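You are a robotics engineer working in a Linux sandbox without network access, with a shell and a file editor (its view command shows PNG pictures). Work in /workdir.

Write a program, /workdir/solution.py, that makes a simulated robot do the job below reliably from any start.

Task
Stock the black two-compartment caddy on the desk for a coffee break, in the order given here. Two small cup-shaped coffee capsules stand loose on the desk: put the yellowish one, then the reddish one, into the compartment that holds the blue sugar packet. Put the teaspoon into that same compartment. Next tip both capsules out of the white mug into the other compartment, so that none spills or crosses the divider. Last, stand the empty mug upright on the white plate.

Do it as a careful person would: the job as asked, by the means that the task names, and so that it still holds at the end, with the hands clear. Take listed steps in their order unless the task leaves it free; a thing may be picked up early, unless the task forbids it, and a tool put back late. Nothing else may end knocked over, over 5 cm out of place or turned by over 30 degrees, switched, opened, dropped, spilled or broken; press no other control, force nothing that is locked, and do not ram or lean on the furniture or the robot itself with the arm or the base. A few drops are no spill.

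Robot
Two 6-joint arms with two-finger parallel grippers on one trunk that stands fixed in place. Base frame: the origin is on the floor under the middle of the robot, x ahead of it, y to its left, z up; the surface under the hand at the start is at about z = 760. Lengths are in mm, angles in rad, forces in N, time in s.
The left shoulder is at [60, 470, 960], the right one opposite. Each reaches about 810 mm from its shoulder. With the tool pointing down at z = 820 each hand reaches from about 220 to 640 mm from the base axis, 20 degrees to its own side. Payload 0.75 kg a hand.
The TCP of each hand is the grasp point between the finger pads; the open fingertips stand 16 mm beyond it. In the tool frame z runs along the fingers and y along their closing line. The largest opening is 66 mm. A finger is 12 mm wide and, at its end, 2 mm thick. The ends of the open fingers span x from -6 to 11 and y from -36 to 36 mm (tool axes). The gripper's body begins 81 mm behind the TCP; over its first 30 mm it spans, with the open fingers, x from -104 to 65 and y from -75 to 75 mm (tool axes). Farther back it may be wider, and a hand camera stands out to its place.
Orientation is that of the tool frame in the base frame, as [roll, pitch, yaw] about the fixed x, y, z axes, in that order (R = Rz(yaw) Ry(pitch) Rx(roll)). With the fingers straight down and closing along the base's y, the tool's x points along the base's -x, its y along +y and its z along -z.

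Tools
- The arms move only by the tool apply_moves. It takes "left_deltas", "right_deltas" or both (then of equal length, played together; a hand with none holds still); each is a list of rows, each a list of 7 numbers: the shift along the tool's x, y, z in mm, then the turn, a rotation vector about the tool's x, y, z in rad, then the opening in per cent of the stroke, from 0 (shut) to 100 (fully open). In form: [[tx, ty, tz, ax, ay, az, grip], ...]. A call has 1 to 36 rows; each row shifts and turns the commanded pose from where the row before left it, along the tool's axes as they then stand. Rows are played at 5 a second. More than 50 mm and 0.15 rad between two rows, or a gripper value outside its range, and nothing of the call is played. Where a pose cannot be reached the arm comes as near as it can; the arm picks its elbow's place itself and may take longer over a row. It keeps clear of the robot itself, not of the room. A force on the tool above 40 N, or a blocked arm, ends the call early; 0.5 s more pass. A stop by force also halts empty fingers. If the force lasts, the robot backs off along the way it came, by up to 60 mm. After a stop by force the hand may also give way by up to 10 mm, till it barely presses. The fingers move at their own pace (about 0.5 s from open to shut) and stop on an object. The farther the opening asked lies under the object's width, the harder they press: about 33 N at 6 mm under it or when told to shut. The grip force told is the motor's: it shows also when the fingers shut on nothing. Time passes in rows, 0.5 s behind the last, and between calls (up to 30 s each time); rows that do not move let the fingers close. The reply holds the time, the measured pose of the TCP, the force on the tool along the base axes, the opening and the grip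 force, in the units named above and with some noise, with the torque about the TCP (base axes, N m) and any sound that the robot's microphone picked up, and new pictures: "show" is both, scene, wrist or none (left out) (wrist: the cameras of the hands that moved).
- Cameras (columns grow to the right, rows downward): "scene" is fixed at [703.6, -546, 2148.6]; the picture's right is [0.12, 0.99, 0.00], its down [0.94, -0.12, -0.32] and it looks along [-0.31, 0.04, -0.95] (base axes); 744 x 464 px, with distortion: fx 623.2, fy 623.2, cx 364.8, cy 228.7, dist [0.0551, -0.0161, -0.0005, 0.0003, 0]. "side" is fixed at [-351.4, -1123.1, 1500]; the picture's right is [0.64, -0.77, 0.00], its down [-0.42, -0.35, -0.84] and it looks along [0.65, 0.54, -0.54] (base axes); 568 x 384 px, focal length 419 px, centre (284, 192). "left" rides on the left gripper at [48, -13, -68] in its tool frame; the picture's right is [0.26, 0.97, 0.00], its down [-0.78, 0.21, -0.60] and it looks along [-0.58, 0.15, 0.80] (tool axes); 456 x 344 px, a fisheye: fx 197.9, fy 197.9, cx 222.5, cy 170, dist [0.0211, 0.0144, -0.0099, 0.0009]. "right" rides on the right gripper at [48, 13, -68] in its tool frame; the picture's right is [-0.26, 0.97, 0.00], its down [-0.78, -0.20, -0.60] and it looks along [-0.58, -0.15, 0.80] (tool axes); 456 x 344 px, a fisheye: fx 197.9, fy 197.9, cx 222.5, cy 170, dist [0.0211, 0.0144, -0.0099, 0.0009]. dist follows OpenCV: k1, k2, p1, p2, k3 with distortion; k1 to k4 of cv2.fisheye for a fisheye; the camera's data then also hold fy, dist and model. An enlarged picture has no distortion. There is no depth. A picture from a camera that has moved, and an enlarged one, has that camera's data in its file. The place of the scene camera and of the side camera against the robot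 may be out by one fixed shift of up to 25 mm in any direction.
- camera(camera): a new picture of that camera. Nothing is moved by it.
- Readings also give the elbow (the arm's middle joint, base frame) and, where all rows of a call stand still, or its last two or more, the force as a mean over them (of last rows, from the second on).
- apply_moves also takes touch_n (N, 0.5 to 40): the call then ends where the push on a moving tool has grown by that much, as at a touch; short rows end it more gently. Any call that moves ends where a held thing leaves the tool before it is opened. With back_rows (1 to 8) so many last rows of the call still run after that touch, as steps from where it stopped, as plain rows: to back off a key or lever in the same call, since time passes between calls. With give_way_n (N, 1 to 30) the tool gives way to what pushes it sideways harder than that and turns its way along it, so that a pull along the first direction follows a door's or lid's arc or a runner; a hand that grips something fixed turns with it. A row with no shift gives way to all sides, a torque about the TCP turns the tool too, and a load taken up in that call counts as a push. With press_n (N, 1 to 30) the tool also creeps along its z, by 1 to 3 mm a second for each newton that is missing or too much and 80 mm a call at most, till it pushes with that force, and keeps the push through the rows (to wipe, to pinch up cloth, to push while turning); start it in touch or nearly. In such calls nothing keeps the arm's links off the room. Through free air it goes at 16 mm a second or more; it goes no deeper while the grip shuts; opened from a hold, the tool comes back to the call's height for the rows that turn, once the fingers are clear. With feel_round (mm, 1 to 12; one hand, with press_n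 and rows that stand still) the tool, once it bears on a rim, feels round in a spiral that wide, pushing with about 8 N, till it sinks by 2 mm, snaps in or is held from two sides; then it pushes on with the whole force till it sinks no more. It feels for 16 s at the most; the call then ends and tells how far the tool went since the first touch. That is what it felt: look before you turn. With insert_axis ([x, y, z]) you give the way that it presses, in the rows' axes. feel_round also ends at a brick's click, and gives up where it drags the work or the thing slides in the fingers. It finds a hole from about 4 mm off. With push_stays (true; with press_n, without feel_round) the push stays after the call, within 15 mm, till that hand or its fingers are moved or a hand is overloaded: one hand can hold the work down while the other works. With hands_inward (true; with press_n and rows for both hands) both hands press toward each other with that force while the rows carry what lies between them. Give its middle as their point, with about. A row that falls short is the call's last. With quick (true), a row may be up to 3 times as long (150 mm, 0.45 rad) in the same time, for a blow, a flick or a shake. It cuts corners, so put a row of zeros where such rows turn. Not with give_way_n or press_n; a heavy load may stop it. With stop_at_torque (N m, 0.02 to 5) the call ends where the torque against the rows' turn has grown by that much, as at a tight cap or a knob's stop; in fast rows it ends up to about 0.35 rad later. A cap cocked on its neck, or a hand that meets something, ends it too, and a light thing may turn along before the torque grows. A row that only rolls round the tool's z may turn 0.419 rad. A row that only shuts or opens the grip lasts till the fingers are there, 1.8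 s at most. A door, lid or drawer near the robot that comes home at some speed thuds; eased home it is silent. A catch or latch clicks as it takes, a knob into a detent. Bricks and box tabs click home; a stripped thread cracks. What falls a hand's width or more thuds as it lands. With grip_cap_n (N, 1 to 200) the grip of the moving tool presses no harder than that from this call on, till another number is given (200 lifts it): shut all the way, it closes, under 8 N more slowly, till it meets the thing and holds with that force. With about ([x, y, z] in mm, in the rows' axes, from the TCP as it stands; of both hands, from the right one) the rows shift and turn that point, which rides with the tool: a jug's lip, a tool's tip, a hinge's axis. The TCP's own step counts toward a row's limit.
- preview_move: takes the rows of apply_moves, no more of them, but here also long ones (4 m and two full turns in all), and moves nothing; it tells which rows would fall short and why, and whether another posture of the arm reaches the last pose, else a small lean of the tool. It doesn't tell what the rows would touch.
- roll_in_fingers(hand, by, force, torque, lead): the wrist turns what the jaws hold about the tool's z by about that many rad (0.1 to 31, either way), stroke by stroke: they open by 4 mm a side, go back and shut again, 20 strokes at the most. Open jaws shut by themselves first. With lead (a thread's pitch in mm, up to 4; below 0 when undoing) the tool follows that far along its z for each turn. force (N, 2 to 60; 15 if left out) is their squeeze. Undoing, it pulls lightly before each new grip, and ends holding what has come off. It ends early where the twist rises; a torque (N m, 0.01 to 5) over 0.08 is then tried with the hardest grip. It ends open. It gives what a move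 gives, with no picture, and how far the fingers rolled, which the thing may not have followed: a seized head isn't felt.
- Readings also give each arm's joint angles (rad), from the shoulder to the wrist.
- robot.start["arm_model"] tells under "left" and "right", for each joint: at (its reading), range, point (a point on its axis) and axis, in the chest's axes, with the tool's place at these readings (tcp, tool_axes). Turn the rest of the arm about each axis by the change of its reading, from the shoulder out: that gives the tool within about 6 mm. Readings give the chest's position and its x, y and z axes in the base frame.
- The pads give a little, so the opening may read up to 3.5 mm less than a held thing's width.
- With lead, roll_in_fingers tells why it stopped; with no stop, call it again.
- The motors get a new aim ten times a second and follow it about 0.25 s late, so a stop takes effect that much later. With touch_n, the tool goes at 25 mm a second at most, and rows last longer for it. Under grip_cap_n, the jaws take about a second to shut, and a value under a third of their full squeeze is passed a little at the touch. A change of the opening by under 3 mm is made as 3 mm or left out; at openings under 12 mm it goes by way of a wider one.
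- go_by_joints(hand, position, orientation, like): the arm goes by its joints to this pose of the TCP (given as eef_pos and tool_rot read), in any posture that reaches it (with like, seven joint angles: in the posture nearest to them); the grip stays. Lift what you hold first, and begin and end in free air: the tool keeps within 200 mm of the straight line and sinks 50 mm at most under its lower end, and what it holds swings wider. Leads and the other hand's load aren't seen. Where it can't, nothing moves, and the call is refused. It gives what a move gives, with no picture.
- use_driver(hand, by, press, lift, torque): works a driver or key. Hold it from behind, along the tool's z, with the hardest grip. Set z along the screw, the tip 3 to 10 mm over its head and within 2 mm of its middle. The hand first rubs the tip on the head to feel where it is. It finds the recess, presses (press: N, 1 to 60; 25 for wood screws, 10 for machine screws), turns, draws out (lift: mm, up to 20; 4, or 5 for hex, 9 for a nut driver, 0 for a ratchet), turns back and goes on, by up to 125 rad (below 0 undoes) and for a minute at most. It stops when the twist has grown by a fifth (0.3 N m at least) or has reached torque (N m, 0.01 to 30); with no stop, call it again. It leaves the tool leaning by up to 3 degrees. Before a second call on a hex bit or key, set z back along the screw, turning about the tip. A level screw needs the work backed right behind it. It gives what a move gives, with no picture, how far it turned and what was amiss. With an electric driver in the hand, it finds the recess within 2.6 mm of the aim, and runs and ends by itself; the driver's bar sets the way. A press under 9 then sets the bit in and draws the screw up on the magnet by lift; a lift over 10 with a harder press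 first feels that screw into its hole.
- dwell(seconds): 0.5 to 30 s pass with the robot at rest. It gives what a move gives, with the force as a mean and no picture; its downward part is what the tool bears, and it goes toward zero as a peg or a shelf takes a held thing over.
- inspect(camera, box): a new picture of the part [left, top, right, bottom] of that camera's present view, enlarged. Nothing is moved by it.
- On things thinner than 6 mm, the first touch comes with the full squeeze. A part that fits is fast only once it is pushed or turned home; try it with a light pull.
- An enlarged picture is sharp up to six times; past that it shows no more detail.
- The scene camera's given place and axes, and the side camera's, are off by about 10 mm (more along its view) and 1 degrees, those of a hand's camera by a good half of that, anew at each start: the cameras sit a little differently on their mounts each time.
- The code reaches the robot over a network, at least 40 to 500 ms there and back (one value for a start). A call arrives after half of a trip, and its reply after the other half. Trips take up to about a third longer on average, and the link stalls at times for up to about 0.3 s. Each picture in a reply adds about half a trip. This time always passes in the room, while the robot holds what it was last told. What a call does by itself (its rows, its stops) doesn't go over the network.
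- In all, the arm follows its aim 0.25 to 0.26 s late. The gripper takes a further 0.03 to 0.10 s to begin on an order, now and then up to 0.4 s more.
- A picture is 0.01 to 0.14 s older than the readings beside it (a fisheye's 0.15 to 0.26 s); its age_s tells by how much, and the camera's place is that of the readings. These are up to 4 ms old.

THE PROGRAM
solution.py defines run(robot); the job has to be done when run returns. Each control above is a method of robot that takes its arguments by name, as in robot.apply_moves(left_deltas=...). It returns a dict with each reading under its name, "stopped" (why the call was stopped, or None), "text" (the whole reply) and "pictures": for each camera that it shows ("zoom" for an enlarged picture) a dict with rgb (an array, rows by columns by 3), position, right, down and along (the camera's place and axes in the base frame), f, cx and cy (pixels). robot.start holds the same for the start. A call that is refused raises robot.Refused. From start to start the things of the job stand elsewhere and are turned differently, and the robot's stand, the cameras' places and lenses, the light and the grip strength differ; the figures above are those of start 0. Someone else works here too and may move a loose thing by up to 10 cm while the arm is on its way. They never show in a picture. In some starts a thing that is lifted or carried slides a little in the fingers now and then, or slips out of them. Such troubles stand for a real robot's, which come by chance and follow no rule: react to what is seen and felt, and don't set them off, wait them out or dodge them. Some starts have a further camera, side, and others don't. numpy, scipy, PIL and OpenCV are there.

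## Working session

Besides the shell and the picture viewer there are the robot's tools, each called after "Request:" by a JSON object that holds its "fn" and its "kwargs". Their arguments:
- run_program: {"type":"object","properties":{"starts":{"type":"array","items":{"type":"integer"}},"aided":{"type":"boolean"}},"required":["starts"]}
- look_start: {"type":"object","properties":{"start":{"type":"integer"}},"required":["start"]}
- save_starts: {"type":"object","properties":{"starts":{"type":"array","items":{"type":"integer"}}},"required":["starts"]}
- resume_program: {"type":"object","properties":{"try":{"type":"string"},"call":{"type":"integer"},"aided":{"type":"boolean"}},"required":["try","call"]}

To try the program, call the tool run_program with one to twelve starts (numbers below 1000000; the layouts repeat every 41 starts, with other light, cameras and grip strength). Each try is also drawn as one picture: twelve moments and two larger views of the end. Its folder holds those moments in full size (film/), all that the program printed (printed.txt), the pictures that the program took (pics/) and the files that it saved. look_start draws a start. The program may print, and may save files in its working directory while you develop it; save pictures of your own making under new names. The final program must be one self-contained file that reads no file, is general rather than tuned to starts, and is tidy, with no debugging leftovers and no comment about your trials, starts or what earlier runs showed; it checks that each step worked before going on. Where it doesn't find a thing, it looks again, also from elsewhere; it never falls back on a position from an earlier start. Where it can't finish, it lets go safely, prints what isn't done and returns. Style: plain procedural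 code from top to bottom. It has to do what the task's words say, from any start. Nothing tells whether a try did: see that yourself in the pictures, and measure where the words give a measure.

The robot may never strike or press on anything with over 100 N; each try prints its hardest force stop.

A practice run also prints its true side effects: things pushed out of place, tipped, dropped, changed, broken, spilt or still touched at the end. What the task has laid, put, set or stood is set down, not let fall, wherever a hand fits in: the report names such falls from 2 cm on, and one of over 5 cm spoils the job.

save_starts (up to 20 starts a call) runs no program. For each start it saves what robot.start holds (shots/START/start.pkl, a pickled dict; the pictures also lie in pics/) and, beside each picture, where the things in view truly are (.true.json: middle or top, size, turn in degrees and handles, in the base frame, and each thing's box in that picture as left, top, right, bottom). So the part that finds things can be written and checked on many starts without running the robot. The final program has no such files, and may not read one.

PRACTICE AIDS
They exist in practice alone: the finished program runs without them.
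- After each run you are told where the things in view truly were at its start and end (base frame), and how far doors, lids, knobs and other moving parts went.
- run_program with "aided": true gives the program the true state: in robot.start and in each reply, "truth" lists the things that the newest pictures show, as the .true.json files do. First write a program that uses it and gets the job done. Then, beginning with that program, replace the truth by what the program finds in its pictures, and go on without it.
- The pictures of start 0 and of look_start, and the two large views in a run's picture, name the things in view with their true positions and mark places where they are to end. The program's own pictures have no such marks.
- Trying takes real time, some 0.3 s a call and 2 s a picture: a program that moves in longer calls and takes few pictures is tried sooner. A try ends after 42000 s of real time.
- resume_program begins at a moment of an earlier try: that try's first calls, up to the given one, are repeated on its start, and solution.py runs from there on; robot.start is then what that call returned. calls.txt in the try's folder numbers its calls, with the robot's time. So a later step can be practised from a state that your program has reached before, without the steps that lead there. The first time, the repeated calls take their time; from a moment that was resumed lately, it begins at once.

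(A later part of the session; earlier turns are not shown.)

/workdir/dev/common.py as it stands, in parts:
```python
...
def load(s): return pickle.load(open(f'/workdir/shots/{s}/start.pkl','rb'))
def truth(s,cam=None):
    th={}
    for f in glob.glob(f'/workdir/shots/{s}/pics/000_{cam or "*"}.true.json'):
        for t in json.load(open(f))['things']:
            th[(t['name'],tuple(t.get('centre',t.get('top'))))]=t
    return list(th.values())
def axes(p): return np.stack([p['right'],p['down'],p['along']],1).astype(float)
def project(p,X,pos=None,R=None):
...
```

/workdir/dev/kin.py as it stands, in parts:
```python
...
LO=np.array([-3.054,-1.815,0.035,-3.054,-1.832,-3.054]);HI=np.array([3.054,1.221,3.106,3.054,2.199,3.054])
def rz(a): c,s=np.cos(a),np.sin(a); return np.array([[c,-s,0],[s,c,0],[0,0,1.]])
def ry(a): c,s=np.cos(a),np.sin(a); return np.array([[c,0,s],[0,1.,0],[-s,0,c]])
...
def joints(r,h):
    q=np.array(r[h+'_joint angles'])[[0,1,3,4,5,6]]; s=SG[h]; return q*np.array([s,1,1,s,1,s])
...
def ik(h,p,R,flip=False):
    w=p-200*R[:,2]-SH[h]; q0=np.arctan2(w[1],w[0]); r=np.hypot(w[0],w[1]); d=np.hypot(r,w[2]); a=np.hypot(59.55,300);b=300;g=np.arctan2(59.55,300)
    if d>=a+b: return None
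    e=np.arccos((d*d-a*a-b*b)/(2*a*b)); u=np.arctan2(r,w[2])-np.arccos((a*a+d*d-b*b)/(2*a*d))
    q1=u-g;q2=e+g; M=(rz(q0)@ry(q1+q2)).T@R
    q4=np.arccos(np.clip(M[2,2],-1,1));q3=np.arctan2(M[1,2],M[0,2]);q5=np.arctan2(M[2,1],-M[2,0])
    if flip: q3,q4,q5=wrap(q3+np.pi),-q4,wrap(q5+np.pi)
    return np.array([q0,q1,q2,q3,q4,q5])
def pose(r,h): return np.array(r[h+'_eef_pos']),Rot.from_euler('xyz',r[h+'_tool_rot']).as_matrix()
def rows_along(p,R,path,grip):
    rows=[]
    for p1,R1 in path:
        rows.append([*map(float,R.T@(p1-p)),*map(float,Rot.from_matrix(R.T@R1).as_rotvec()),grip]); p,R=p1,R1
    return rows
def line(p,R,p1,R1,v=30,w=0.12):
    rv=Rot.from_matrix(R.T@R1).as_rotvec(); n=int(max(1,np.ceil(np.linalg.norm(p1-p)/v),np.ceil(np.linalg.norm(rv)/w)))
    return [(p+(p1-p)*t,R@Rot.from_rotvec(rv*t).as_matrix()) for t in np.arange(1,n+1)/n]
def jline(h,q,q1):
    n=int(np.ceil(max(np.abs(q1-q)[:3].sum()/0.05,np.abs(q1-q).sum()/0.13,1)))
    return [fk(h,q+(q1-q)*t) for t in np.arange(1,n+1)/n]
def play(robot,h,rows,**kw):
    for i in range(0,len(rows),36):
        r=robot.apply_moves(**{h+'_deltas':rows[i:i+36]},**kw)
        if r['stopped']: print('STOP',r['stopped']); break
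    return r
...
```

View /workdir/pics/m1.png

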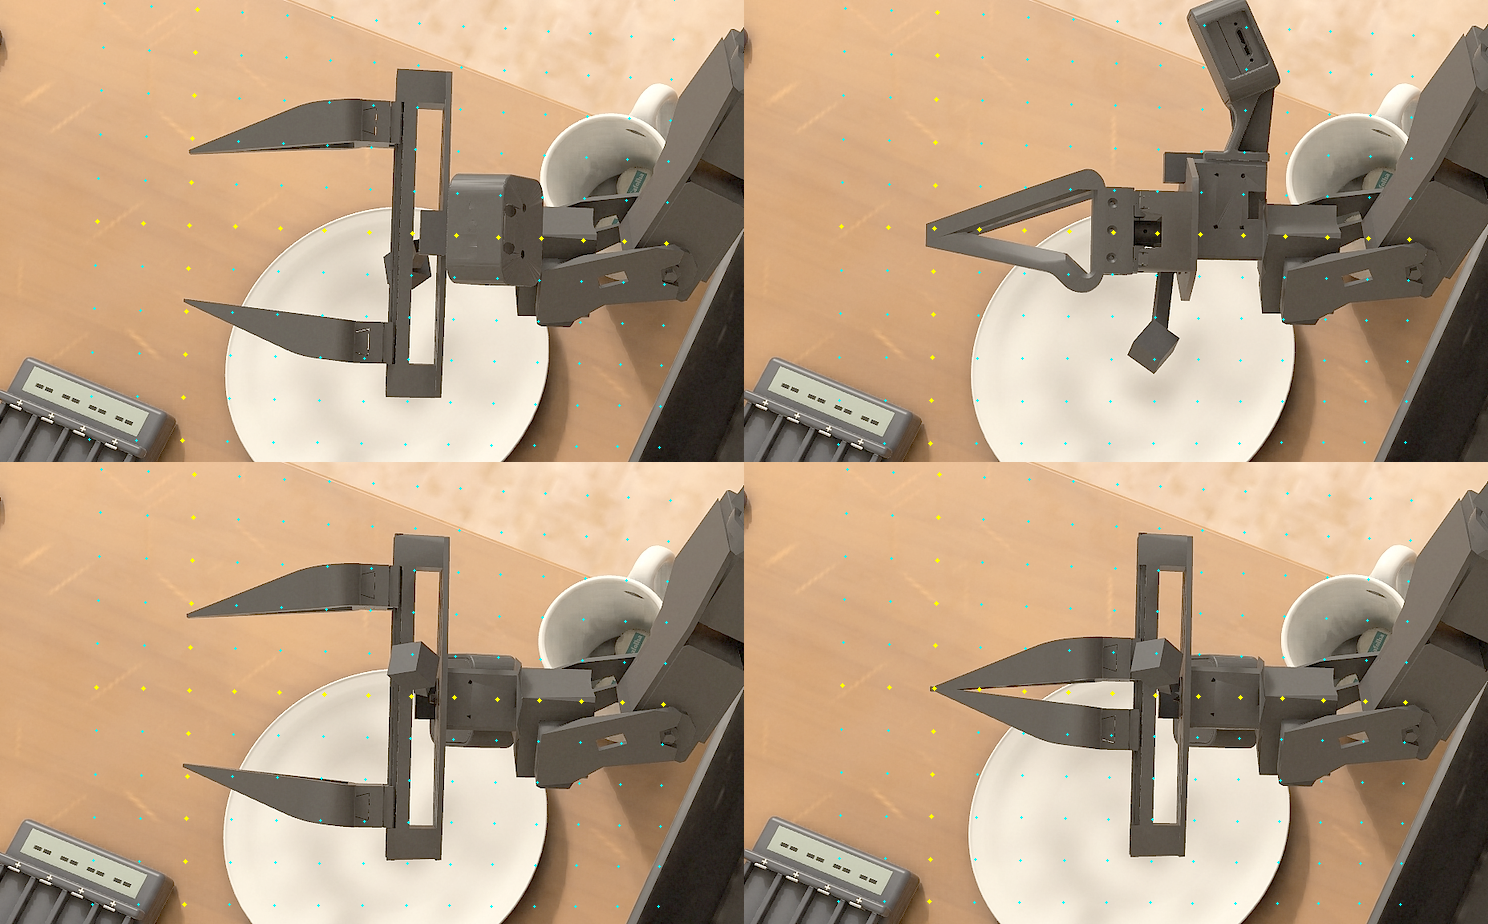

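View /workdir/pics/m2.png

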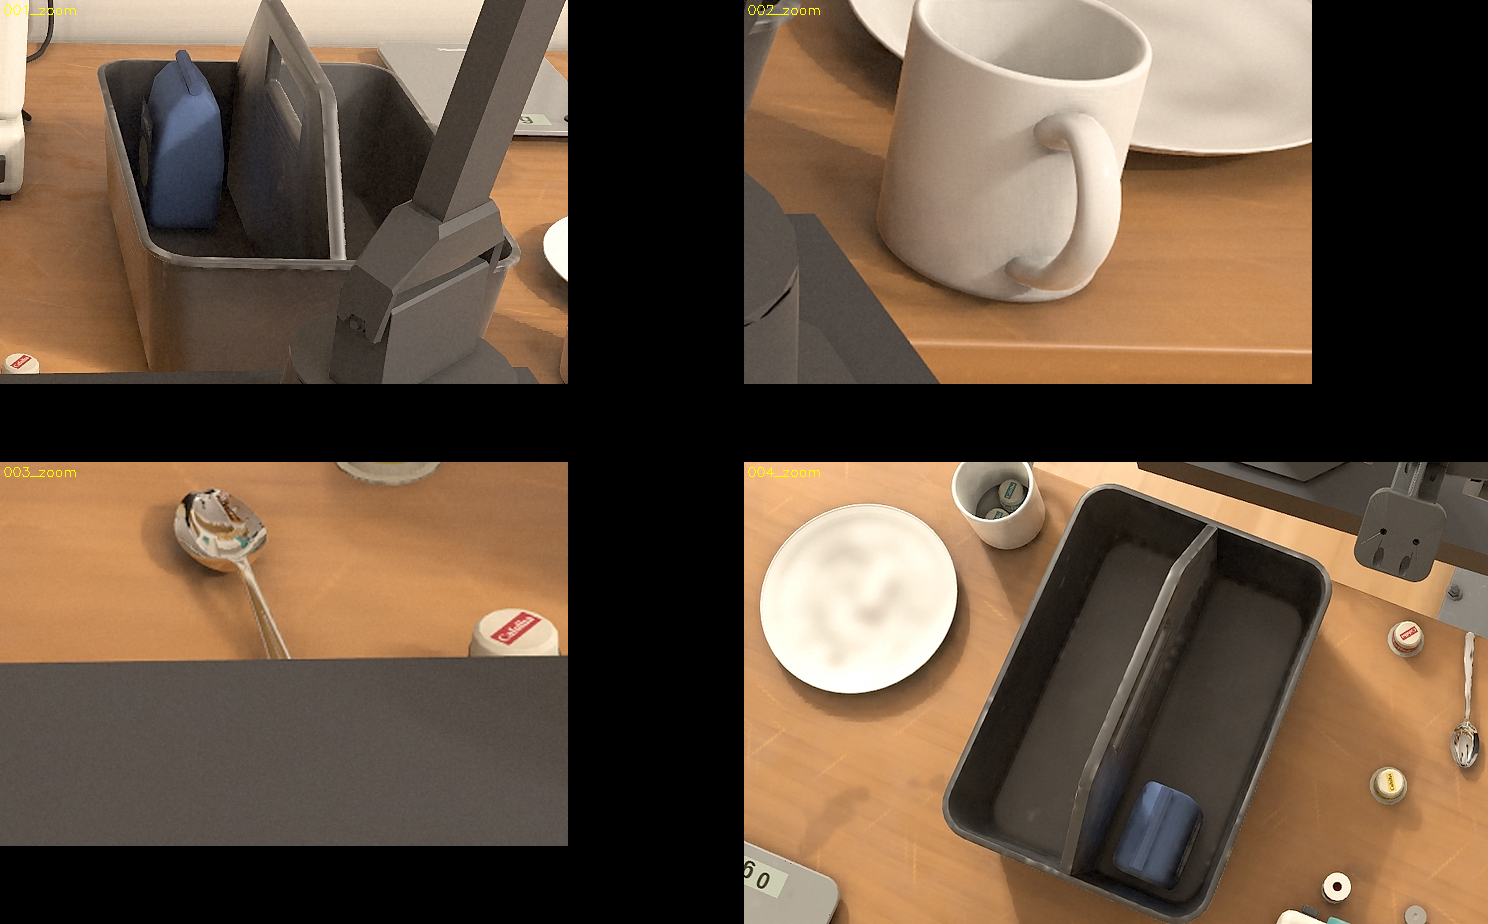

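```bash
cd /workdir; mkdir -p keep/006; cp runs/006_start13/pics/* keep/006/
cd dev; cat > meas.py <<'E'
from common import *
from kin import *
def pic(f):
    p=json.load(open(f'/workdir/keep/{f}.json'));p['rgb']=cv2.imread(f'/workdir/keep/{f}.png');return p
def rr(a,b,r,z,n=40):
    o=[]
    for k,(sx,sy) in enumerate([(1,1),(-1,1),(-1,-1),(1,-1)]):
        t=np.linspace(0,np.pi/2,n)+k*np.pi/2
        o.append(np.c_[sx*(a-r)+r*np.cos(t),sy*(b-r)+r*np.sin(t),np.full(n,z)])
    o=np.vstack(o);return np.vstack([o,o[:1]])
def dist(U,u):
    a,b=U[:-1],U[1:];d=b-a;t=np.clip(((u-a)*d).sum(1)/((d*d).sum(1)+1e-9),0,1);return np.linalg.norm(a+t[:,None]*d-u,axis=1).min()
V=[(pic('004/002_zoom'),(407,-135.5,1.0)),(pic('006/004_zoom'),(418,-505.5,-4)),(pic('006/001_zoom'),(418,-505.5,-4))]
if __name__=='__main__':
  for k in (0,):
    im=(255*(V[k][0]['rgb']/255.)**.5).astype(np.uint8); im=cv2.resize(im,None,fx=2.5,fy=2.5,interpolation=cv2.INTER_CUBIC);cv2.imwrite('/workdir/pics/m1.png',im)
E
python3 meas.py
```

```text
(no output)
```

View /workdir/pics/m1.png

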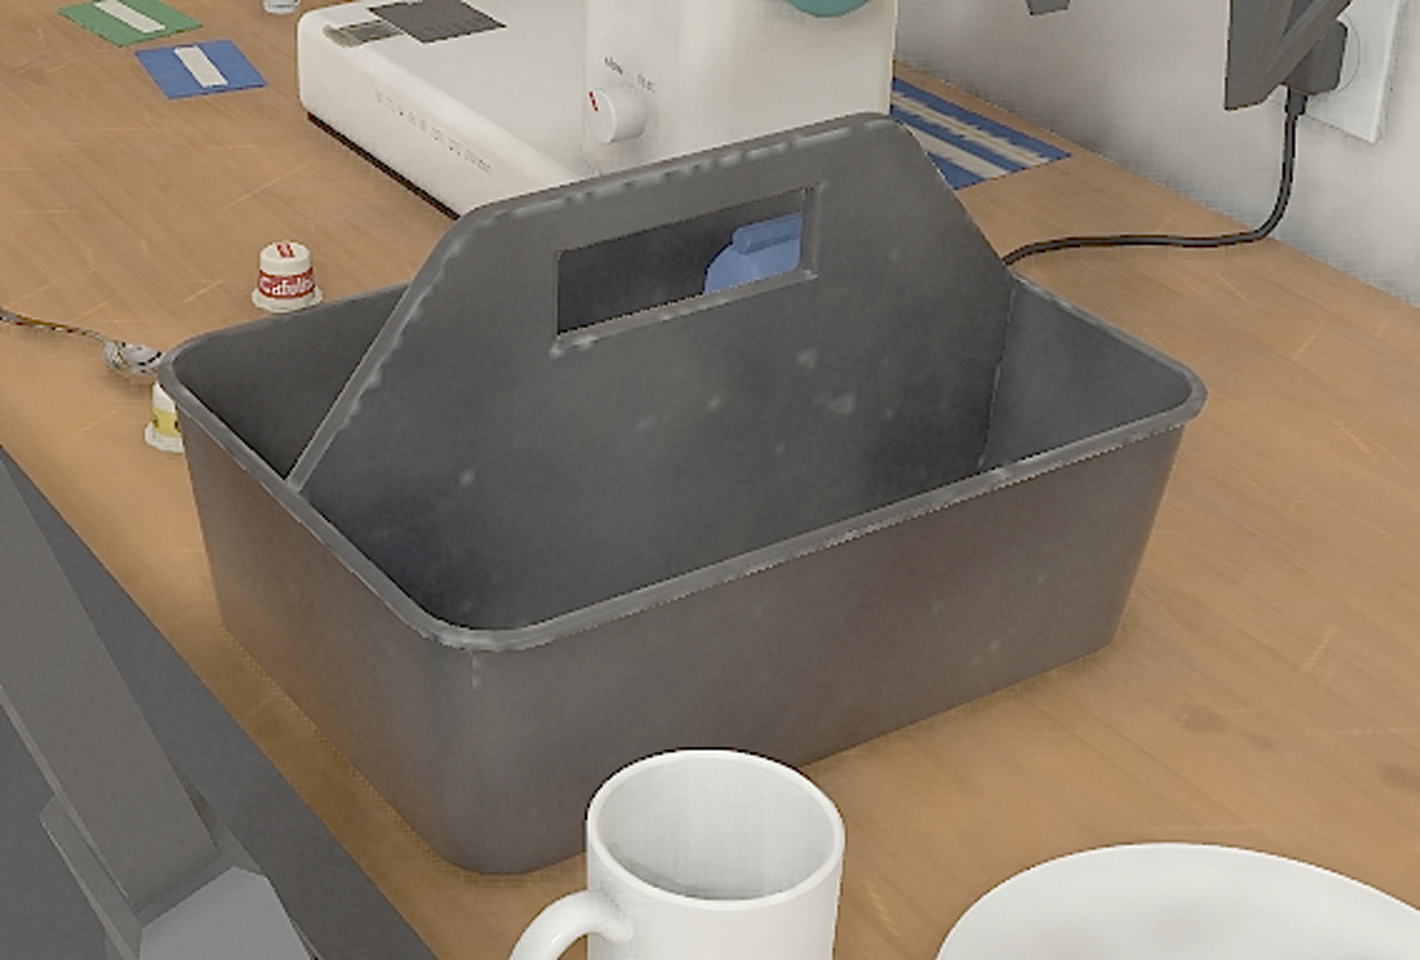

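```bash
cd /workdir/dev; cat > meas2.py <<'E'
from meas import *
p,(cx,cy,yaw)=V[0]
A=rz(np.radians(yaw));c=np.array([cx,cy,760])
def circ(x,y,r,z): t=np.linspace(0,2*np.pi,200);return np.c_[x+r*np.cos(t),y+r*np.sin(t),0*t+z]
def curves(s):
    h,r,a0,b0,r0,top,R=s
    W=lambda X:np.array(X,float)@A.T+c
    return [(W(rr(180,130,r,h-2.5)),[(159,368),(1207,397)]),
     (W(rr(179,129,r,h)),[(200,336),(380,293),(1050,290),(1170,359)]),
     (W(rr(179,129,r,h-5)),[(490,651),(700,589),(1000,487),(1150,437),(300,522)]),
     (W(rr(a0,b0,r0,0)),[(222,625),(300,712),(400,815),(490,873),(570,858),(850,750),(1000,690),(1100,650),(1114,632)]),
     (W([[-172,4,h],[-top,4,210],[top,4,210],[172,4,h]]),[(300,462),(420,270),(520,194),(700,150),(850,115)]),
     (W([[top,-4,210],[172,-4,h]]),[(930,155),(1000,252)]),
     (circ(253+19,-358,R,854),[(587,825),(705,749),(845,835),(730,910),(630,764),(800,775)]),
     (circ(412,-455,99.5,780),[(1180,842),(1000,885),(945,945),(1400,900)]),
     (circ(407,222,.1,787),[(284,250)])]
def res(x):
    pos=p['position']+x[:3];R=Rot.from_rotvec(np.radians(x[3:6])).as_matrix()@axes(p)
    return np.r_[[dist(project(p,X,pos,R),(np.array(u)+.5)/2.5-.5) for X,us in curves(x[6:]) for u in us],x[:3]/30,x[3:6]/2]
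r=least_squares(res,np.r_[np.zeros(6),125,30,164,114,25,95,39]);print(r.x,r.fun)
x=r.x;pos=p['position']+x[:3];R=Rot.from_rotvec(np.radians(x[3:6])).as_matrix()@axes(p)
def hit(p,u,ax,val,pos=pos,R=R):
    d=R@[(u[0]-p['cx'])/p['f'],(u[1]-p['cy'])/p['f'],1];return pos+d*(val-pos[ax])/d[ax]
h=x[6]
for u in [(700,572),(1000,468),(370,560),(490,630)]: print('inner',(hit(p,np.array(u)/2.5,2,760+h)-c)@A)
m=pic('004/001_zoom')
im=cv2.resize(m['rgb'],None,fx=2,fy=2,interpolation=cv2.INTER_CUBIC)
for a in range(-80,-35,10):
    for z in range(10,100,10):
        u=project(m,[272+a,-358+a*.017,760+z],pos,R)*2;cv2.circle(im,(int(u[0]),int(u[1])),2,(0,0,255) if z!=50 else (255,0,0),-1)
for z,rr_ in((760,38),(855,39),(855,35)):
  for u in project(m,circ(272,-358,rr_,z),pos,R)[::3]*2: cv2.circle(im,(int(u[0]),int(u[1])),1,(0,160,0),-1)
s=pic('004/000_side');im2=cv2.resize((255*(s['rgb']/255.)**.5).astype(np.uint8),None,fx=2,fy=2,interpolation=cv2.INTER_CUBIC)
for X in np.r_[np.linspace([170,-620,833],[170,620,833],80),np.linspace([170,620,833],[-200,620,833],30)]:
    u=project(s,X,pos,R)*2;cv2.circle(im2,(int(u[0]),int(u[1])),1,(0,0,255),-1)
cv2.imwrite('/workdir/pics/m1.png',np.hstack([im[:620,200:850],im2[148:,:800]]))
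E
python3 meas2.py
```

```text
[ 11.48  -6.24 -15.58  -0.49   0.14  -0.11 116.91  35.29 162.38 110.6   27.92 100.37  40.08] [ 0.04  0.04  0.22  1.57  0.23  1.14  0.05  0.6   0.51  0.09  0.44  1.32  0.27  0.93  1.49  0.17  0.5   0.13  0.23  0.19  0.23  0.64  0.42  0.31  0.87  0.18  1.96  0.65  0.1   0.74  0.28  0.79  1.04
  0.64  0.25  1.33  0.45  1.47  0.38 -0.21 -0.52 -0.25  0.07 -0.06]
inner [ -79.21 -126.11  116.91]
inner [  58.6  -124.43  116.91]
inner [-173.26  -60.29  116.91]
inner [-160.36 -119.6   116.91]
```

View /workdir/pics/m1.png

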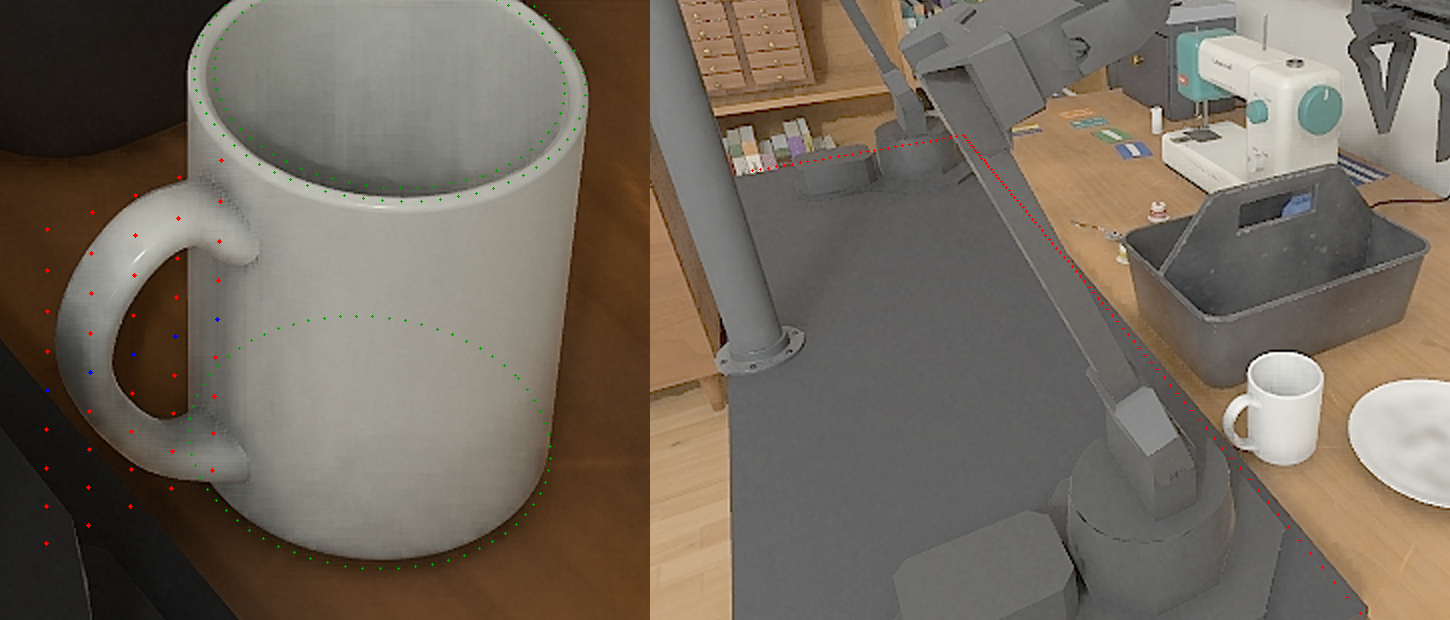

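```bash
cd /workdir
cat > dev/p4.py <<'E'
def run(robot):
    r=robot.start; h='right'
    T={t['name']:t for t in r['truth']}
    m=T['coffee mug']; A=rz(np.radians(m['yaw'])); o=np.array([*m['centre'][:2],760])-19*A[:,0]
    st=dict(r=r,cmd=pose(r,h),g=100)
    def show(tag):
        r=st['r']
        print(tag,r['time'],r['right_finger_gap'],r['right_gripper_force'],(pose(r,h)[0]-st['cmd'][0]).round(),np.degrees(joints(r,h)).round(),[(t['name'][7:10],t['centre'],t['tilt']) for t in r['truth'] if t['name']=='coffee mug' or t['name']=='coffee capsule' and t['centre'][1]<-400],file=f)
    def go(path,**kw):
        st['r']=play(robot,h,rows_along(*st['cmd'],path,st['g']),**kw); st['cmd']=path[-1]
    def lin(p,R,v=20,**kw): go(line(*st['cmd'],p,R,v),**kw)
    def jn(q): go(jline(h,joints(st['r'],h),q))
    f=open('log.txt','w')
    b=np.radians(35); GR=ry(np.pi+b)@rz(np.pi); Gp=np.array([60,0,76.])-3*GR[:,2]
    p,R=o+A@Gp,A@GR
    st['g']=70
    jn(ik(h,p+[0,0,200],R)); lin(p+[0,0,30],R); lin(p,R,8); show('at')
    lin(2*p-pose(st['r'],h)[0],R); show('at')
    st['g']=0; go([st['cmd']]*3,show='both'); show('shut')
    lin(p+[0,0,30],R,6); show('lift')
    lin(p+[0,0,260],R,15,show='both'); show('lift')
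    st['r']=robot.dwell(seconds=10); show('dwell')
    c=np.mean([t['top'] for t in robot.start['truth'] if t['name']=='caddy'],0); u=-A[:,0]; v=-A[:,1]
    L=c+70*u-68*v; L[2]=760+160
    best=None
    for az in range(120,241,15):
        for spin in range(-90,91,15):
            d=rz(np.radians(az))@u; ax=np.cross([0,0,1],d); Q=[];PP=[]
            for th in np.arange(40,141,2.5):
                M0=rz(np.arctan2(d[1],d[0])+np.pi+np.radians(spin)); Tt=Rot.from_rotvec(ax*np.radians(th)).as_matrix()
                oo=L+[0,0,max(0,90-th)*1.8]-Tt@(40*d+[0,0,95]); PP.append((oo+Tt@M0@Gp,Tt@M0@GR))
            for fl in (False,True):
                Q=[ik(h,*x,fl) for x in PP]
                if any(q is None for q in Q): continue
                Q=np.array(Q); mg=min((Q-LO).min(),(HI-Q).min()); stp=np.abs(np.diff(Q,axis=0)).max()
                if mg>.1 and stp<.15:
                    print(az,spin,fl,round(mg,2),round(stp,2),np.degrees(Q[0]).round(),np.degrees(Q[-1]).round(),file=f)
                    cost=abs(az-180)+abs(spin)*.5+100*fl
                    if best is None or cost<best[0]: best=(cost,az,spin,fl,Q,PP)
    print(best[:4])
    Q,PP=best[4:]
    jn(ik(h,PP[0][0]+[0,0,80],PP[0][1],best[3])); show('pre'); lin(*PP[0],show='both'); show('40')
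    for i in range(1,len(PP),4):
        go(PP[i:i+4],**({'show':'both'} if i>=21 else {})); show(str(40+2.5*(i+3)))
E
cat dev/kin.py dev/p4.py > solution.py
```

```text
(no output)
```

Request:
{"fn": "run_program", "kwargs": {"starts": [13], "aided": true}}

```text
start 13: the program crashed; ended at 38 s after 9 calls; force stops 0; side effects: coffee mug is still touched; picture: runs/007_start13/film.png
truly, at the start (base frame, mm): coffee capsule middle [410.0, -261.0, 773.0], turned -152.0 degrees; caddy top [422.0, -447.0, 764.0], turned 176.0 degrees; coffee capsule middle [264.0, -285.0, 773.0], turned -40.0 degrees; teaspoon middle [304.0, -211.0, 767.0], turned 12.0 degrees; coffee mug middle [246.0, -715.0, 807.0], turned 176.0 degrees; caddy top [414.0, -564.0, 764.0], turned 176.0 degrees; coffee capsule middle [281.0, -717.0, 780.0], turned 176.0 degrees; coffee capsule middle [247.0, -715.0, 780.0], turned 176.0 degrees; used plate middle [397.0, -825.0, 770.0], turned 176.0 degrees; sharpener crank middle [372.0, 505.0, 801.0], turned to 0.0 degrees (shut 0.0, open 360.0); shavings drawer middle [362.0, 560.0, 780.0], slid to 0.0 (shut 0.0, open 60.0); blunt pencil middle [377.0, 429.0, 763.0], turned 177.0 degrees; stitch selector middle [568.0, -268.0, 965.0], turned to 0.0 degrees (shut 0.0, open 70.0); blunt pencil middle [376.0, 404.0, 763.0], turned 176.0 degrees; winder spindle middle [643.0, -269.0, 1033.0], turned to 0.0 degrees (shut 0.0, open 360.0)
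truly, at the end (base frame, mm): coffee capsule middle [410.0, -261.0, 773.0], turned -152.0 degrees; caddy top [422.0, -447.0, 764.0], turned 176.0 degrees; coffee capsule middle [264.0, -285.0, 773.0], turned -40.0 degrees; teaspoon middle [304.0, -211.0, 767.0], turned 12.0 degrees; coffee mug middle [243.0, -715.0, 1054.0], turned 175.0 degrees; caddy top [414.0, -564.0, 764.0], turned 176.0 degrees; coffee capsule middle [277.0, -718.0, 1026.0], turned 175.0 degrees; coffee capsule middle [243.0, -714.0, 1027.0], turned 175.0 degrees; used plate middle [397.0, -825.0, 770.0], turned 176.0 degrees; sharpener crank middle [372.0, 505.0, 801.0], turned to 0.0 degrees (shut 0.0, open 360.0); shavings drawer middle [362.0, 560.0, 780.0], slid to 0.0 (shut 0.0, open 60.0); carry caddy middle [418.0, -506.0, 865.0], turned 176.0 degrees; blunt pencil middle [377.0, 429.0, 763.0], turned 177.0 degrees; blunt pencil middle [376.0, 404.0, 763.0], turned 176.0 degrees
truly, parts that move: sharpener crank turns from 0 (shut) to 360 (open) degrees: 0 at the start, 0 to 0 on the way, 0 at the end; shavings drawer slides from 0 (shut) to 60 (open) mm: 0 at the start, 0 to 0 on the way, 0 at the end; stitch selector turns from 0 (shut) to 70 (open) degrees: 0 at the start, 0 to 0 on the way, 0 at the end; winder spindle turns from 0 (shut) to 360 (open) degrees: 0 at the start, 0 to 0 on the way, 0 at the end; handwheel turns from 0 (shut) to 360 (open) degrees: -0 at the start, -0 to -0 on the way, -0 at the end
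(15.0, 195, 0, False)
Traceback (most recent call last):
  File "solution.py", line 82, in run
    jn(ik(h,PP[0][0]+[0,0,80],PP[0][1],best[3])); show('pre'); lin(*PP[0],show='both'); show('40')
    ~~^^^^^^^^^^^^^^^^^^^^^^^^^^^^^^^^^^^^^^^^^^
  File "solution.py", line 52, in jn
    def jn(q): go(jline(h,joints(st['r'],h),q))
                  ~~~~~^^^^^^^^^^^^^^^^^^^^^^^
  File "solution.py", line 32, in jline
    n=int(np.ceil(max(np.abs(q1-q)[:3].sum()/0.05,np.abs(q1-q).sum()/0.13,1)))
                             ~~^~
TypeError: unsupported operand type(s) for -: 'NoneType' and 'float'
```

```bash
cd /workdir; head -7 runs/007_start13/log.txt; grep -E '^(180|210) ' runs/007_start13/log.txt; cat runs/007_start13/calls.txt
```

```text
at 18.4 46.0 0.1 [2. 2. 1.] [ -83.    3.  145.   59.   42. -128.] [('mug', [246.0, -715.0, 807.0], 0), ('cap', [281.0, -717.0, 780.0], 0), ('cap', [247.0, -715.0, 780.0], 0)]
at 19.2 46.0 0.0 [ 3.  4. -1.] [ -83.    4.  145.   59.   42. -128.] [('mug', [246.0, -715.0, 807.0], 0), ('cap', [281.0, -717.0, 780.0], 0), ('cap', [247.0, -715.0, 780.0], 0)]
shut 20.8 11.4 28.7 [ 3.  4. -1.] [ -83.    4.  145.   59.   42. -129.] [('mug', [246.0, -716.0, 808.0], 0), ('cap', [281.0, -718.0, 781.0], 0), ('cap', [247.0, -716.0, 781.0], 0)]
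lift 22.9 11.4 28.8 [ -1.  10. -13.] [ -83.   -1.  144.   52.   45. -119.] [('mug', [245.0, -708.0, 826.0], 2), ('cap', [279.0, -710.0, 799.0], 2), ('cap', [246.0, -707.0, 799.0], 2)]
lift 26.9 11.4 28.8 [ -2.  -1. -15.] [-83. -21. 114.  34.  84. -81.] [('mug', [243.0, -715.0, 1054.0], 2), ('cap', [277.0, -718.0, 1026.0], 2), ('cap', [243.0, -714.0, 1027.0], 2)]
dwell 37.8 11.4 29.6 [ -2.  -1. -14.] [-83. -21. 114.  34.  84. -81.] [('mug', [243.0, -715.0, 1054.0], 2), ('cap', [277.0, -718.0, 1026.0], 2), ('cap', [243.0, -714.0, 1027.0], 2)]
120 -30 False 0.45 0.13 [ -28.   11.   78.    9.   74. -121.] [  17.   21.  143. -121.  100.    5.]
210 -15 False 0.27 0.13 [-13.  39.  31.  11. 110. 156.] [-51.  26. 123. 102. 101.  41.]
210 0 False 0.46 0.1 [ -9.  30.  46.   3. 100. 146.] [-50.  21. 134. 109.  98.  25.]
210 15 False 0.51 0.13 [ -5.  22.  60.  -4.  89. 137.] [-46.  18. 143. 120.  97.   7.]
1 7.8 s apply_moves
2 14.3 s apply_moves
3 16.9 s apply_moves
4 18.4 s apply_moves
5 19.2 s apply_moves
6 20.8 s apply_moves
7 22.9 s apply_moves
8 26.9 s apply_moves
9 37.8 s dwell
```

```bash
cd /workdir/dev; cat >> common.py <<'E'
def layout(s):
    T=truth(s); L={}
    cs=[t for t in T if t['name']=='caddy']
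    m=[t for t in T if t['name']=='coffee mug'][0]
    if len(cs)==2:
        a,b=[np.array(t['top'][:2]) for t in cs]; yaw=np.radians(cs[0]['yaw']-180); v=np.array([-np.sin(yaw),np.cos(yaw)]); c=(a+b)/2
    else:
        yaw=np.radians(cs[0]['yaw']-180); v=np.array([-np.sin(yaw),np.cos(yaw)]); c=np.array(cs[0]['top'][:2])-58.5*v
    yaw=(yaw+np.pi)%(2*np.pi)-np.pi
    L['caddy']=np.r_[c,yaw]; my=np.radians(m['yaw']); L['mug']=np.r_[np.array(m['centre'][:2])-18.5*np.array([np.cos(my),np.sin(my)]),my]
    L['plate']=np.array([t for t in T if t['name']=='used plate'][0]['centre'][:2])
    L['caps']=[np.array(t['centre'][:2]) for t in T if t['name']=='coffee capsule' and t['centre'][2]<777]
    t=[t for t in T if t['name']=='teaspoon'][0]; L['spoon']=np.r_[t['centre'][:2],np.radians(t['yaw'])]
    L['T']=T
    return L
E
python3 - <<'E'
from common import *
from kin import rz
im=np.full((500,1300,3),255,np.uint8)
D={}
for s in range(41):
    L=layout(s);A=rz(L['caddy'][2])[:2,:2];f=lambda p:(np.array(p[:2])-L['caddy'][:2])@A
    px=lambda p:(int(650-f(p)[1]),int(250-f(p)[0]))
    for t in L['T']:
        if 'centre' in t: D.setdefault(t['name'],[]).append(np.r_[f(t['centre']),t['centre'][2]])
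    for c in L['caps']: cv2.circle(im,px(c),17,(0,0,255),1)
    d=70*np.array([np.cos(L['spoon'][2]),np.sin(L['spoon'][2])]);cv2.arrowedLine(im,px(L['spoon'][:2]-d),px(L['spoon'][:2]+d),(255,0,0),1)
    cv2.circle(im,px(L['plate']),100,(0,160,0),1);cv2.circle(im,px(L['mug']),40,(0,0,0),1)
cv2.rectangle(im,(520,70),(780,430),(0,0,0),2)
cv2.imwrite('../pics/m1.png',im)
for k,v in D.items(): v=np.array(v);print(k,len(v),v.min(0),v.max(0))
E
```

```text
coffee capsule 164 [-185.35 -221.78  773.  ] [ 38.53 357.45 780.  ]
teaspoon 41 [-180.16  239.71  767.  ] [ 26.21 438.41 767.  ]
coffee mug 41 [-160.27 -221.73  807.  ] [-155.59 -218.37  807.  ]
used plate 41 [-118.46 -428.78  770.  ] [  39.55 -248.56  770.  ]
sharpener crank 15 [-118.5  1004.76  801.  ] [-102.34 1007.02  801.  ]
shavings drawer 15 [-132.5 1058.5  780. ] [-116.21 1061.37  780.  ]
stitch selector 22 [133.07 245.46 965.  ] [137.42 248.5  965.  ]
winder spindle 16 [ 207.5   247.97 1033.  ] [ 211.92  251.66 1033.  ]
blunt pencil 30 [-107.5   904.18  763.  ] [-93.01 930.74 763.  ]
sewing start key 10 [145.44 518.93 950.  ] [153.33 521.01 950.  ]
presser foot lever 10 [188.02 565.44 965.  ] [197.53 568.27 965.  ]
needle bar 2 [178.28 519.75 898.  ] [181.96 520.6  898.  ]
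presser bar 2 [196.27 519.07 892.  ] [199.97 519.97 892.  ]
bobbin cover 9 [134.4  519.07 830.  ] [142.28 521.25 830.  ]
handwheel 5 [208.5  177.51 975.  ] [210.33 179.5  975.  ]
wound bobbin 7 [145.44 518.93 822.  ] [153.33 521.01 822.  ]
presser foot 8 [185.49 518.61 848.  ] [193.44 521.33 848.  ]
charger contact 1 1 [ 167.04 -445.37  790.  ] [ 167.04 -445.37  790.  ]
```

View /workdir/pics/m1.png

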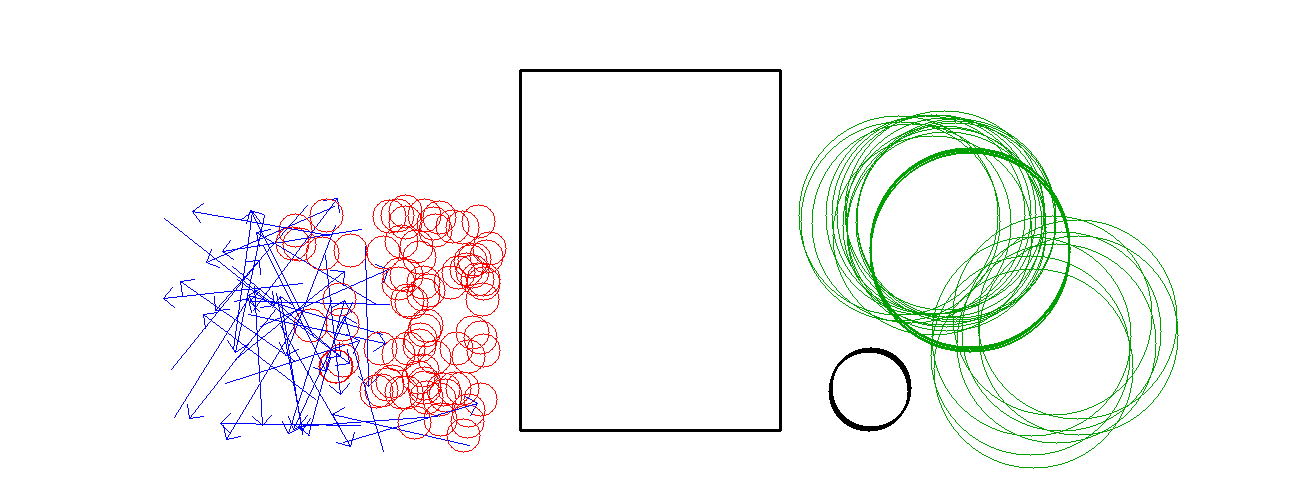

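```bash
cd /workdir
sed -i 's/cost=abs(az-180)+abs(spin)\*.5/cost=abs(az-210)+abs(spin-15)*.5/; s/PP\[0\]\[0\]+\[0,0,80\]/PP[0][0]+[0,0,10]/' dev/p4.py; cat dev/kin.py dev/p4.py > solution.py
```

```text
(no output)
```

Request:
{"fn": "run_program", "kwargs": {"starts": [13], "aided": true}}

```text
start 13: the program crashed; ended at 38 s after 10 calls; force stops 0; side effects: coffee mug tipped; capsule on the floor; coffee mug was dropped, not set down; picture: runs/008_start13/film.png
truly, at the start (base frame, mm): coffee capsule middle [410.0, -261.0, 773.0], turned -152.0 degrees; caddy top [422.0, -447.0, 764.0], turned 176.0 degrees; coffee capsule middle [264.0, -285.0, 773.0], turned -40.0 degrees; teaspoon middle [304.0, -211.0, 767.0], turned 12.0 degrees; coffee mug middle [246.0, -715.0, 807.0], turned 176.0 degrees; caddy top [414.0, -564.0, 764.0], turned 176.0 degrees; coffee capsule middle [281.0, -717.0, 780.0], turned 176.0 degrees; coffee capsule middle [247.0, -715.0, 780.0], turned 176.0 degrees; used plate middle [397.0, -825.0, 770.0], turned 176.0 degrees; sharpener crank middle [372.0, 505.0, 801.0], turned to 0.0 degrees (shut 0.0, open 360.0); shavings drawer middle [362.0, 560.0, 780.0], slid to 0.0 (shut 0.0, open 60.0); blunt pencil middle [377.0, 429.0, 763.0], turned 177.0 degrees; stitch selector middle [568.0, -268.0, 965.0], turned to 0.0 degrees (shut 0.0, open 70.0); blunt pencil middle [376.0, 404.0, 763.0], turned 176.0 degrees; winder spindle middle [643.0, -269.0, 1033.0], turned to 0.0 degrees (shut 0.0, open 360.0)
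truly, at the end (base frame, mm): coffee capsule middle [410.0, -261.0, 773.0], turned -152.0 degrees; caddy top [422.0, -447.0, 764.0], turned 176.0 degrees; coffee capsule middle [264.0, -285.0, 773.0], turned -40.0 degrees; teaspoon middle [304.0, -211.0, 767.0], turned 12.0 degrees; coffee mug middle [-19.0, -743.0, 31.0], turned 56.0 degrees; caddy top [414.0, -564.0, 764.0], turned 176.0 degrees; used plate middle [397.0, -825.0, 770.0], turned 176.0 degrees; carry caddy middle [418.0, -506.0, 865.0], turned 176.0 degrees; sharpener crank middle [372.0, 505.0, 801.0], turned to 0.0 degrees (shut 0.0, open 360.0); shavings drawer middle [362.0, 560.0, 780.0], slid to 0.0 (shut 0.0, open 60.0); blunt pencil middle [377.0, 429.0, 763.0], turned 177.0 degrees; blunt pencil middle [376.0, 404.0, 763.0], turned 176.0 degrees
truly, parts that move: sharpener crank turns from 0 (shut) to 360 (open) degrees: 0 at the start, 0 to 0 on the way, 0 at the end; shavings drawer slides from 0 (shut) to 60 (open) mm: 0 at the start, 0 to 0 on the way, 0 at the end; stitch selector turns from 0 (shut) to 70 (open) degrees: 0 at the start, 0 to 0 on the way, 0 at the end; winder spindle turns from 0 (shut) to 360 (open) degrees: 0 at the start, 0 to 0 on the way, 0 at the end; handwheel turns from 0 (shut) to 360 (open) degrees: -0 at the start, -0 to -0 on the way, -0 at the end
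STOP stopped in row 10 (right hand): the held thing left the tool; the commanded pose is now the measured one
(0.0, 210, 15, False)
Traceback (most recent call last):
  File "solution.py", line 82, in run
    jn(ik(h,PP[0][0]+[0,0,10],PP[0][1],best[3])); show('pre'); lin(*PP[0],show='both'); show('40')
    ~~^^^^^^^^^^^^^^^^^^^^^^^^^^^^^^^^^^^^^^^^^^
  File "solution.py", line 52, in jn
    def jn(q): go(jline(h,joints(st['r'],h),q))
               ~~^^^^^^^^^^^^^^^^^^^^^^^^^^^^^^
  File "solution.py", line 50, in go
    st['r']=play(robot,h,rows_along(*st['cmd'],path,st['g']),**kw); st['cmd']=path[-1]
            ~~~~^^^^^^^^^^^^^^^^^^^^^^^^^^^^^^^^^^^^^^^^^^^^^^^^^^
  File "solution.py", line 36, in play
    r=robot.apply_moves(**{h+'_deltas':rows[i:i+36]},**kw)
Refused: row 1 steps farther than a row can; nothing moved
```

```bash
cd /workdir; tail -12 runs/008_start13/log.txt
```

```text
210 0 False 0.46 0.1 [ -9.  30.  46.   3. 100. 146.] [-50.  21. 134. 109.  98.  25.]
210 15 False 0.51 0.13 [ -5.  22.  60.  -4.  89. 137.] [-46.  18. 143. 120.  97.   7.]
225 -15 False 0.26 0.1 [-11.  37.  35.  11. 111. 143.] [-50.  34. 107.  92. 108.  51.]
225 0 False 0.39 0.07 [ -7.  26.  52.   4.  98. 132.] [-51.  28. 118.  97. 104.  35.]
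225 15 False 0.44 0.08 [ -4.  17.  67.  -2.  85. 123.] [-50.  24. 129. 104. 101.  17.]
225 30 False 0.44 0.11 [ -1.   9.  81.  -7.  72. 115.] [-48.  23. 138. 114. 101.  -1.]
240 -15 False 0.16 0.06 [ -9.  34.  41.  10. 111. 130.] [-47.  42.  89.  87. 117.  61.]
240 0 False 0.26 0.05 [ -6.  22.  59.   4.  97. 119.] [-49.  36. 102.  89. 111.  44.]
240 15 False 0.33 0.06 [ -4.  13.  74.   1.  83. 108.] [-51.  31. 113.  93. 107.  27.]
240 30 False 0.36 0.07 [-2.  4. 88. -2. 70. 98.] [-50.  28. 123. 100. 105.  10.]
240 45 False 0.34 0.09 [ -2.  -4. 100.  -2.  56.  86.] [-48.  28. 132. 108. 106.  -9.]
240 60 False 0.25 0.12 [ -4. -10. 112.   1.  43.  70.] [-44.  32. 138. 118. 112. -28.]
```

```bash
cd /workdir; head -6 runs/008_start13/log.txt; cat runs/008_start13/calls.txt; ls runs/008_start13/pics runs/008_start13/film
```

```text
at 18.4 46.0 0.1 [ 3.  2. -0.] [ -83.    3.  145.   59.   42. -128.] [('mug', [246.0, -715.0, 807.0], 0), ('cap', [281.0, -717.0, 780.0], 0), ('cap', [247.0, -715.0, 780.0], 0)]
at 19.2 46.0 0.0 [ 3.  4. -1.] [ -83.    4.  145.   59.   42. -128.] [('mug', [246.0, -715.0, 807.0], 0), ('cap', [281.0, -717.0, 780.0], 0), ('cap', [247.0, -715.0, 780.0], 0)]
shut 20.8 11.7 28.7 [ 3.  4. -2.] [ -83.    4.  145.   59.   42. -128.] [('mug', [246.0, -716.0, 808.0], 0), ('cap', [281.0, -718.0, 781.0], 0), ('cap', [247.0, -716.0, 781.0], 0)]
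lift 22.9 11.7 28.8 [ -1.   9. -12.] [ -83.   -1.  144.   53.   45. -119.] [('mug', [245.0, -708.0, 825.0], 3), ('cap', [279.0, -709.0, 797.0], 3), ('cap', [245.0, -707.0, 798.0], 3)]
lift 26.1 0.0 22.5 [ -1.   2. -99.] [-83. -19. 129.  37.  70. -92.] [('mug', [-68.0, -830.0, 57.0], 89)]
dwell 37.0 0.0 22.5 [ -1.   2. -99.] [-83. -19. 129.  37.  70. -92.] [('mug', [-19.0, -743.0, 31.0], 89)]
1 7.8 s apply_moves
2 14.3 s apply_moves
3 16.8 s apply_moves
4 18.4 s apply_moves
5 19.2 s apply_moves
6 20.8 s apply_moves
7 22.9 s apply_moves
8 26.1 s apply_moves
9 37.0 s dwell
runs/008_start13/film:
00_0s.png
01_8s.png
02_8s.png
03_14s.png
04_14s.png
05_21s.png
06_21s.png
07_26s.png
08_26s.png
09_37s.png
10_37s.png
11_38s.png

runs/008_start13/pics:
000_left.json
000_left.png
000_right.json
000_right.png
000_scene.json
000_scene.png
000_side.json
000_side.png
008_right.json
008_right.png
008_scene.json
008_scene.png
010_right.json
010_right.png
010_scene.json
010_scene.png
```

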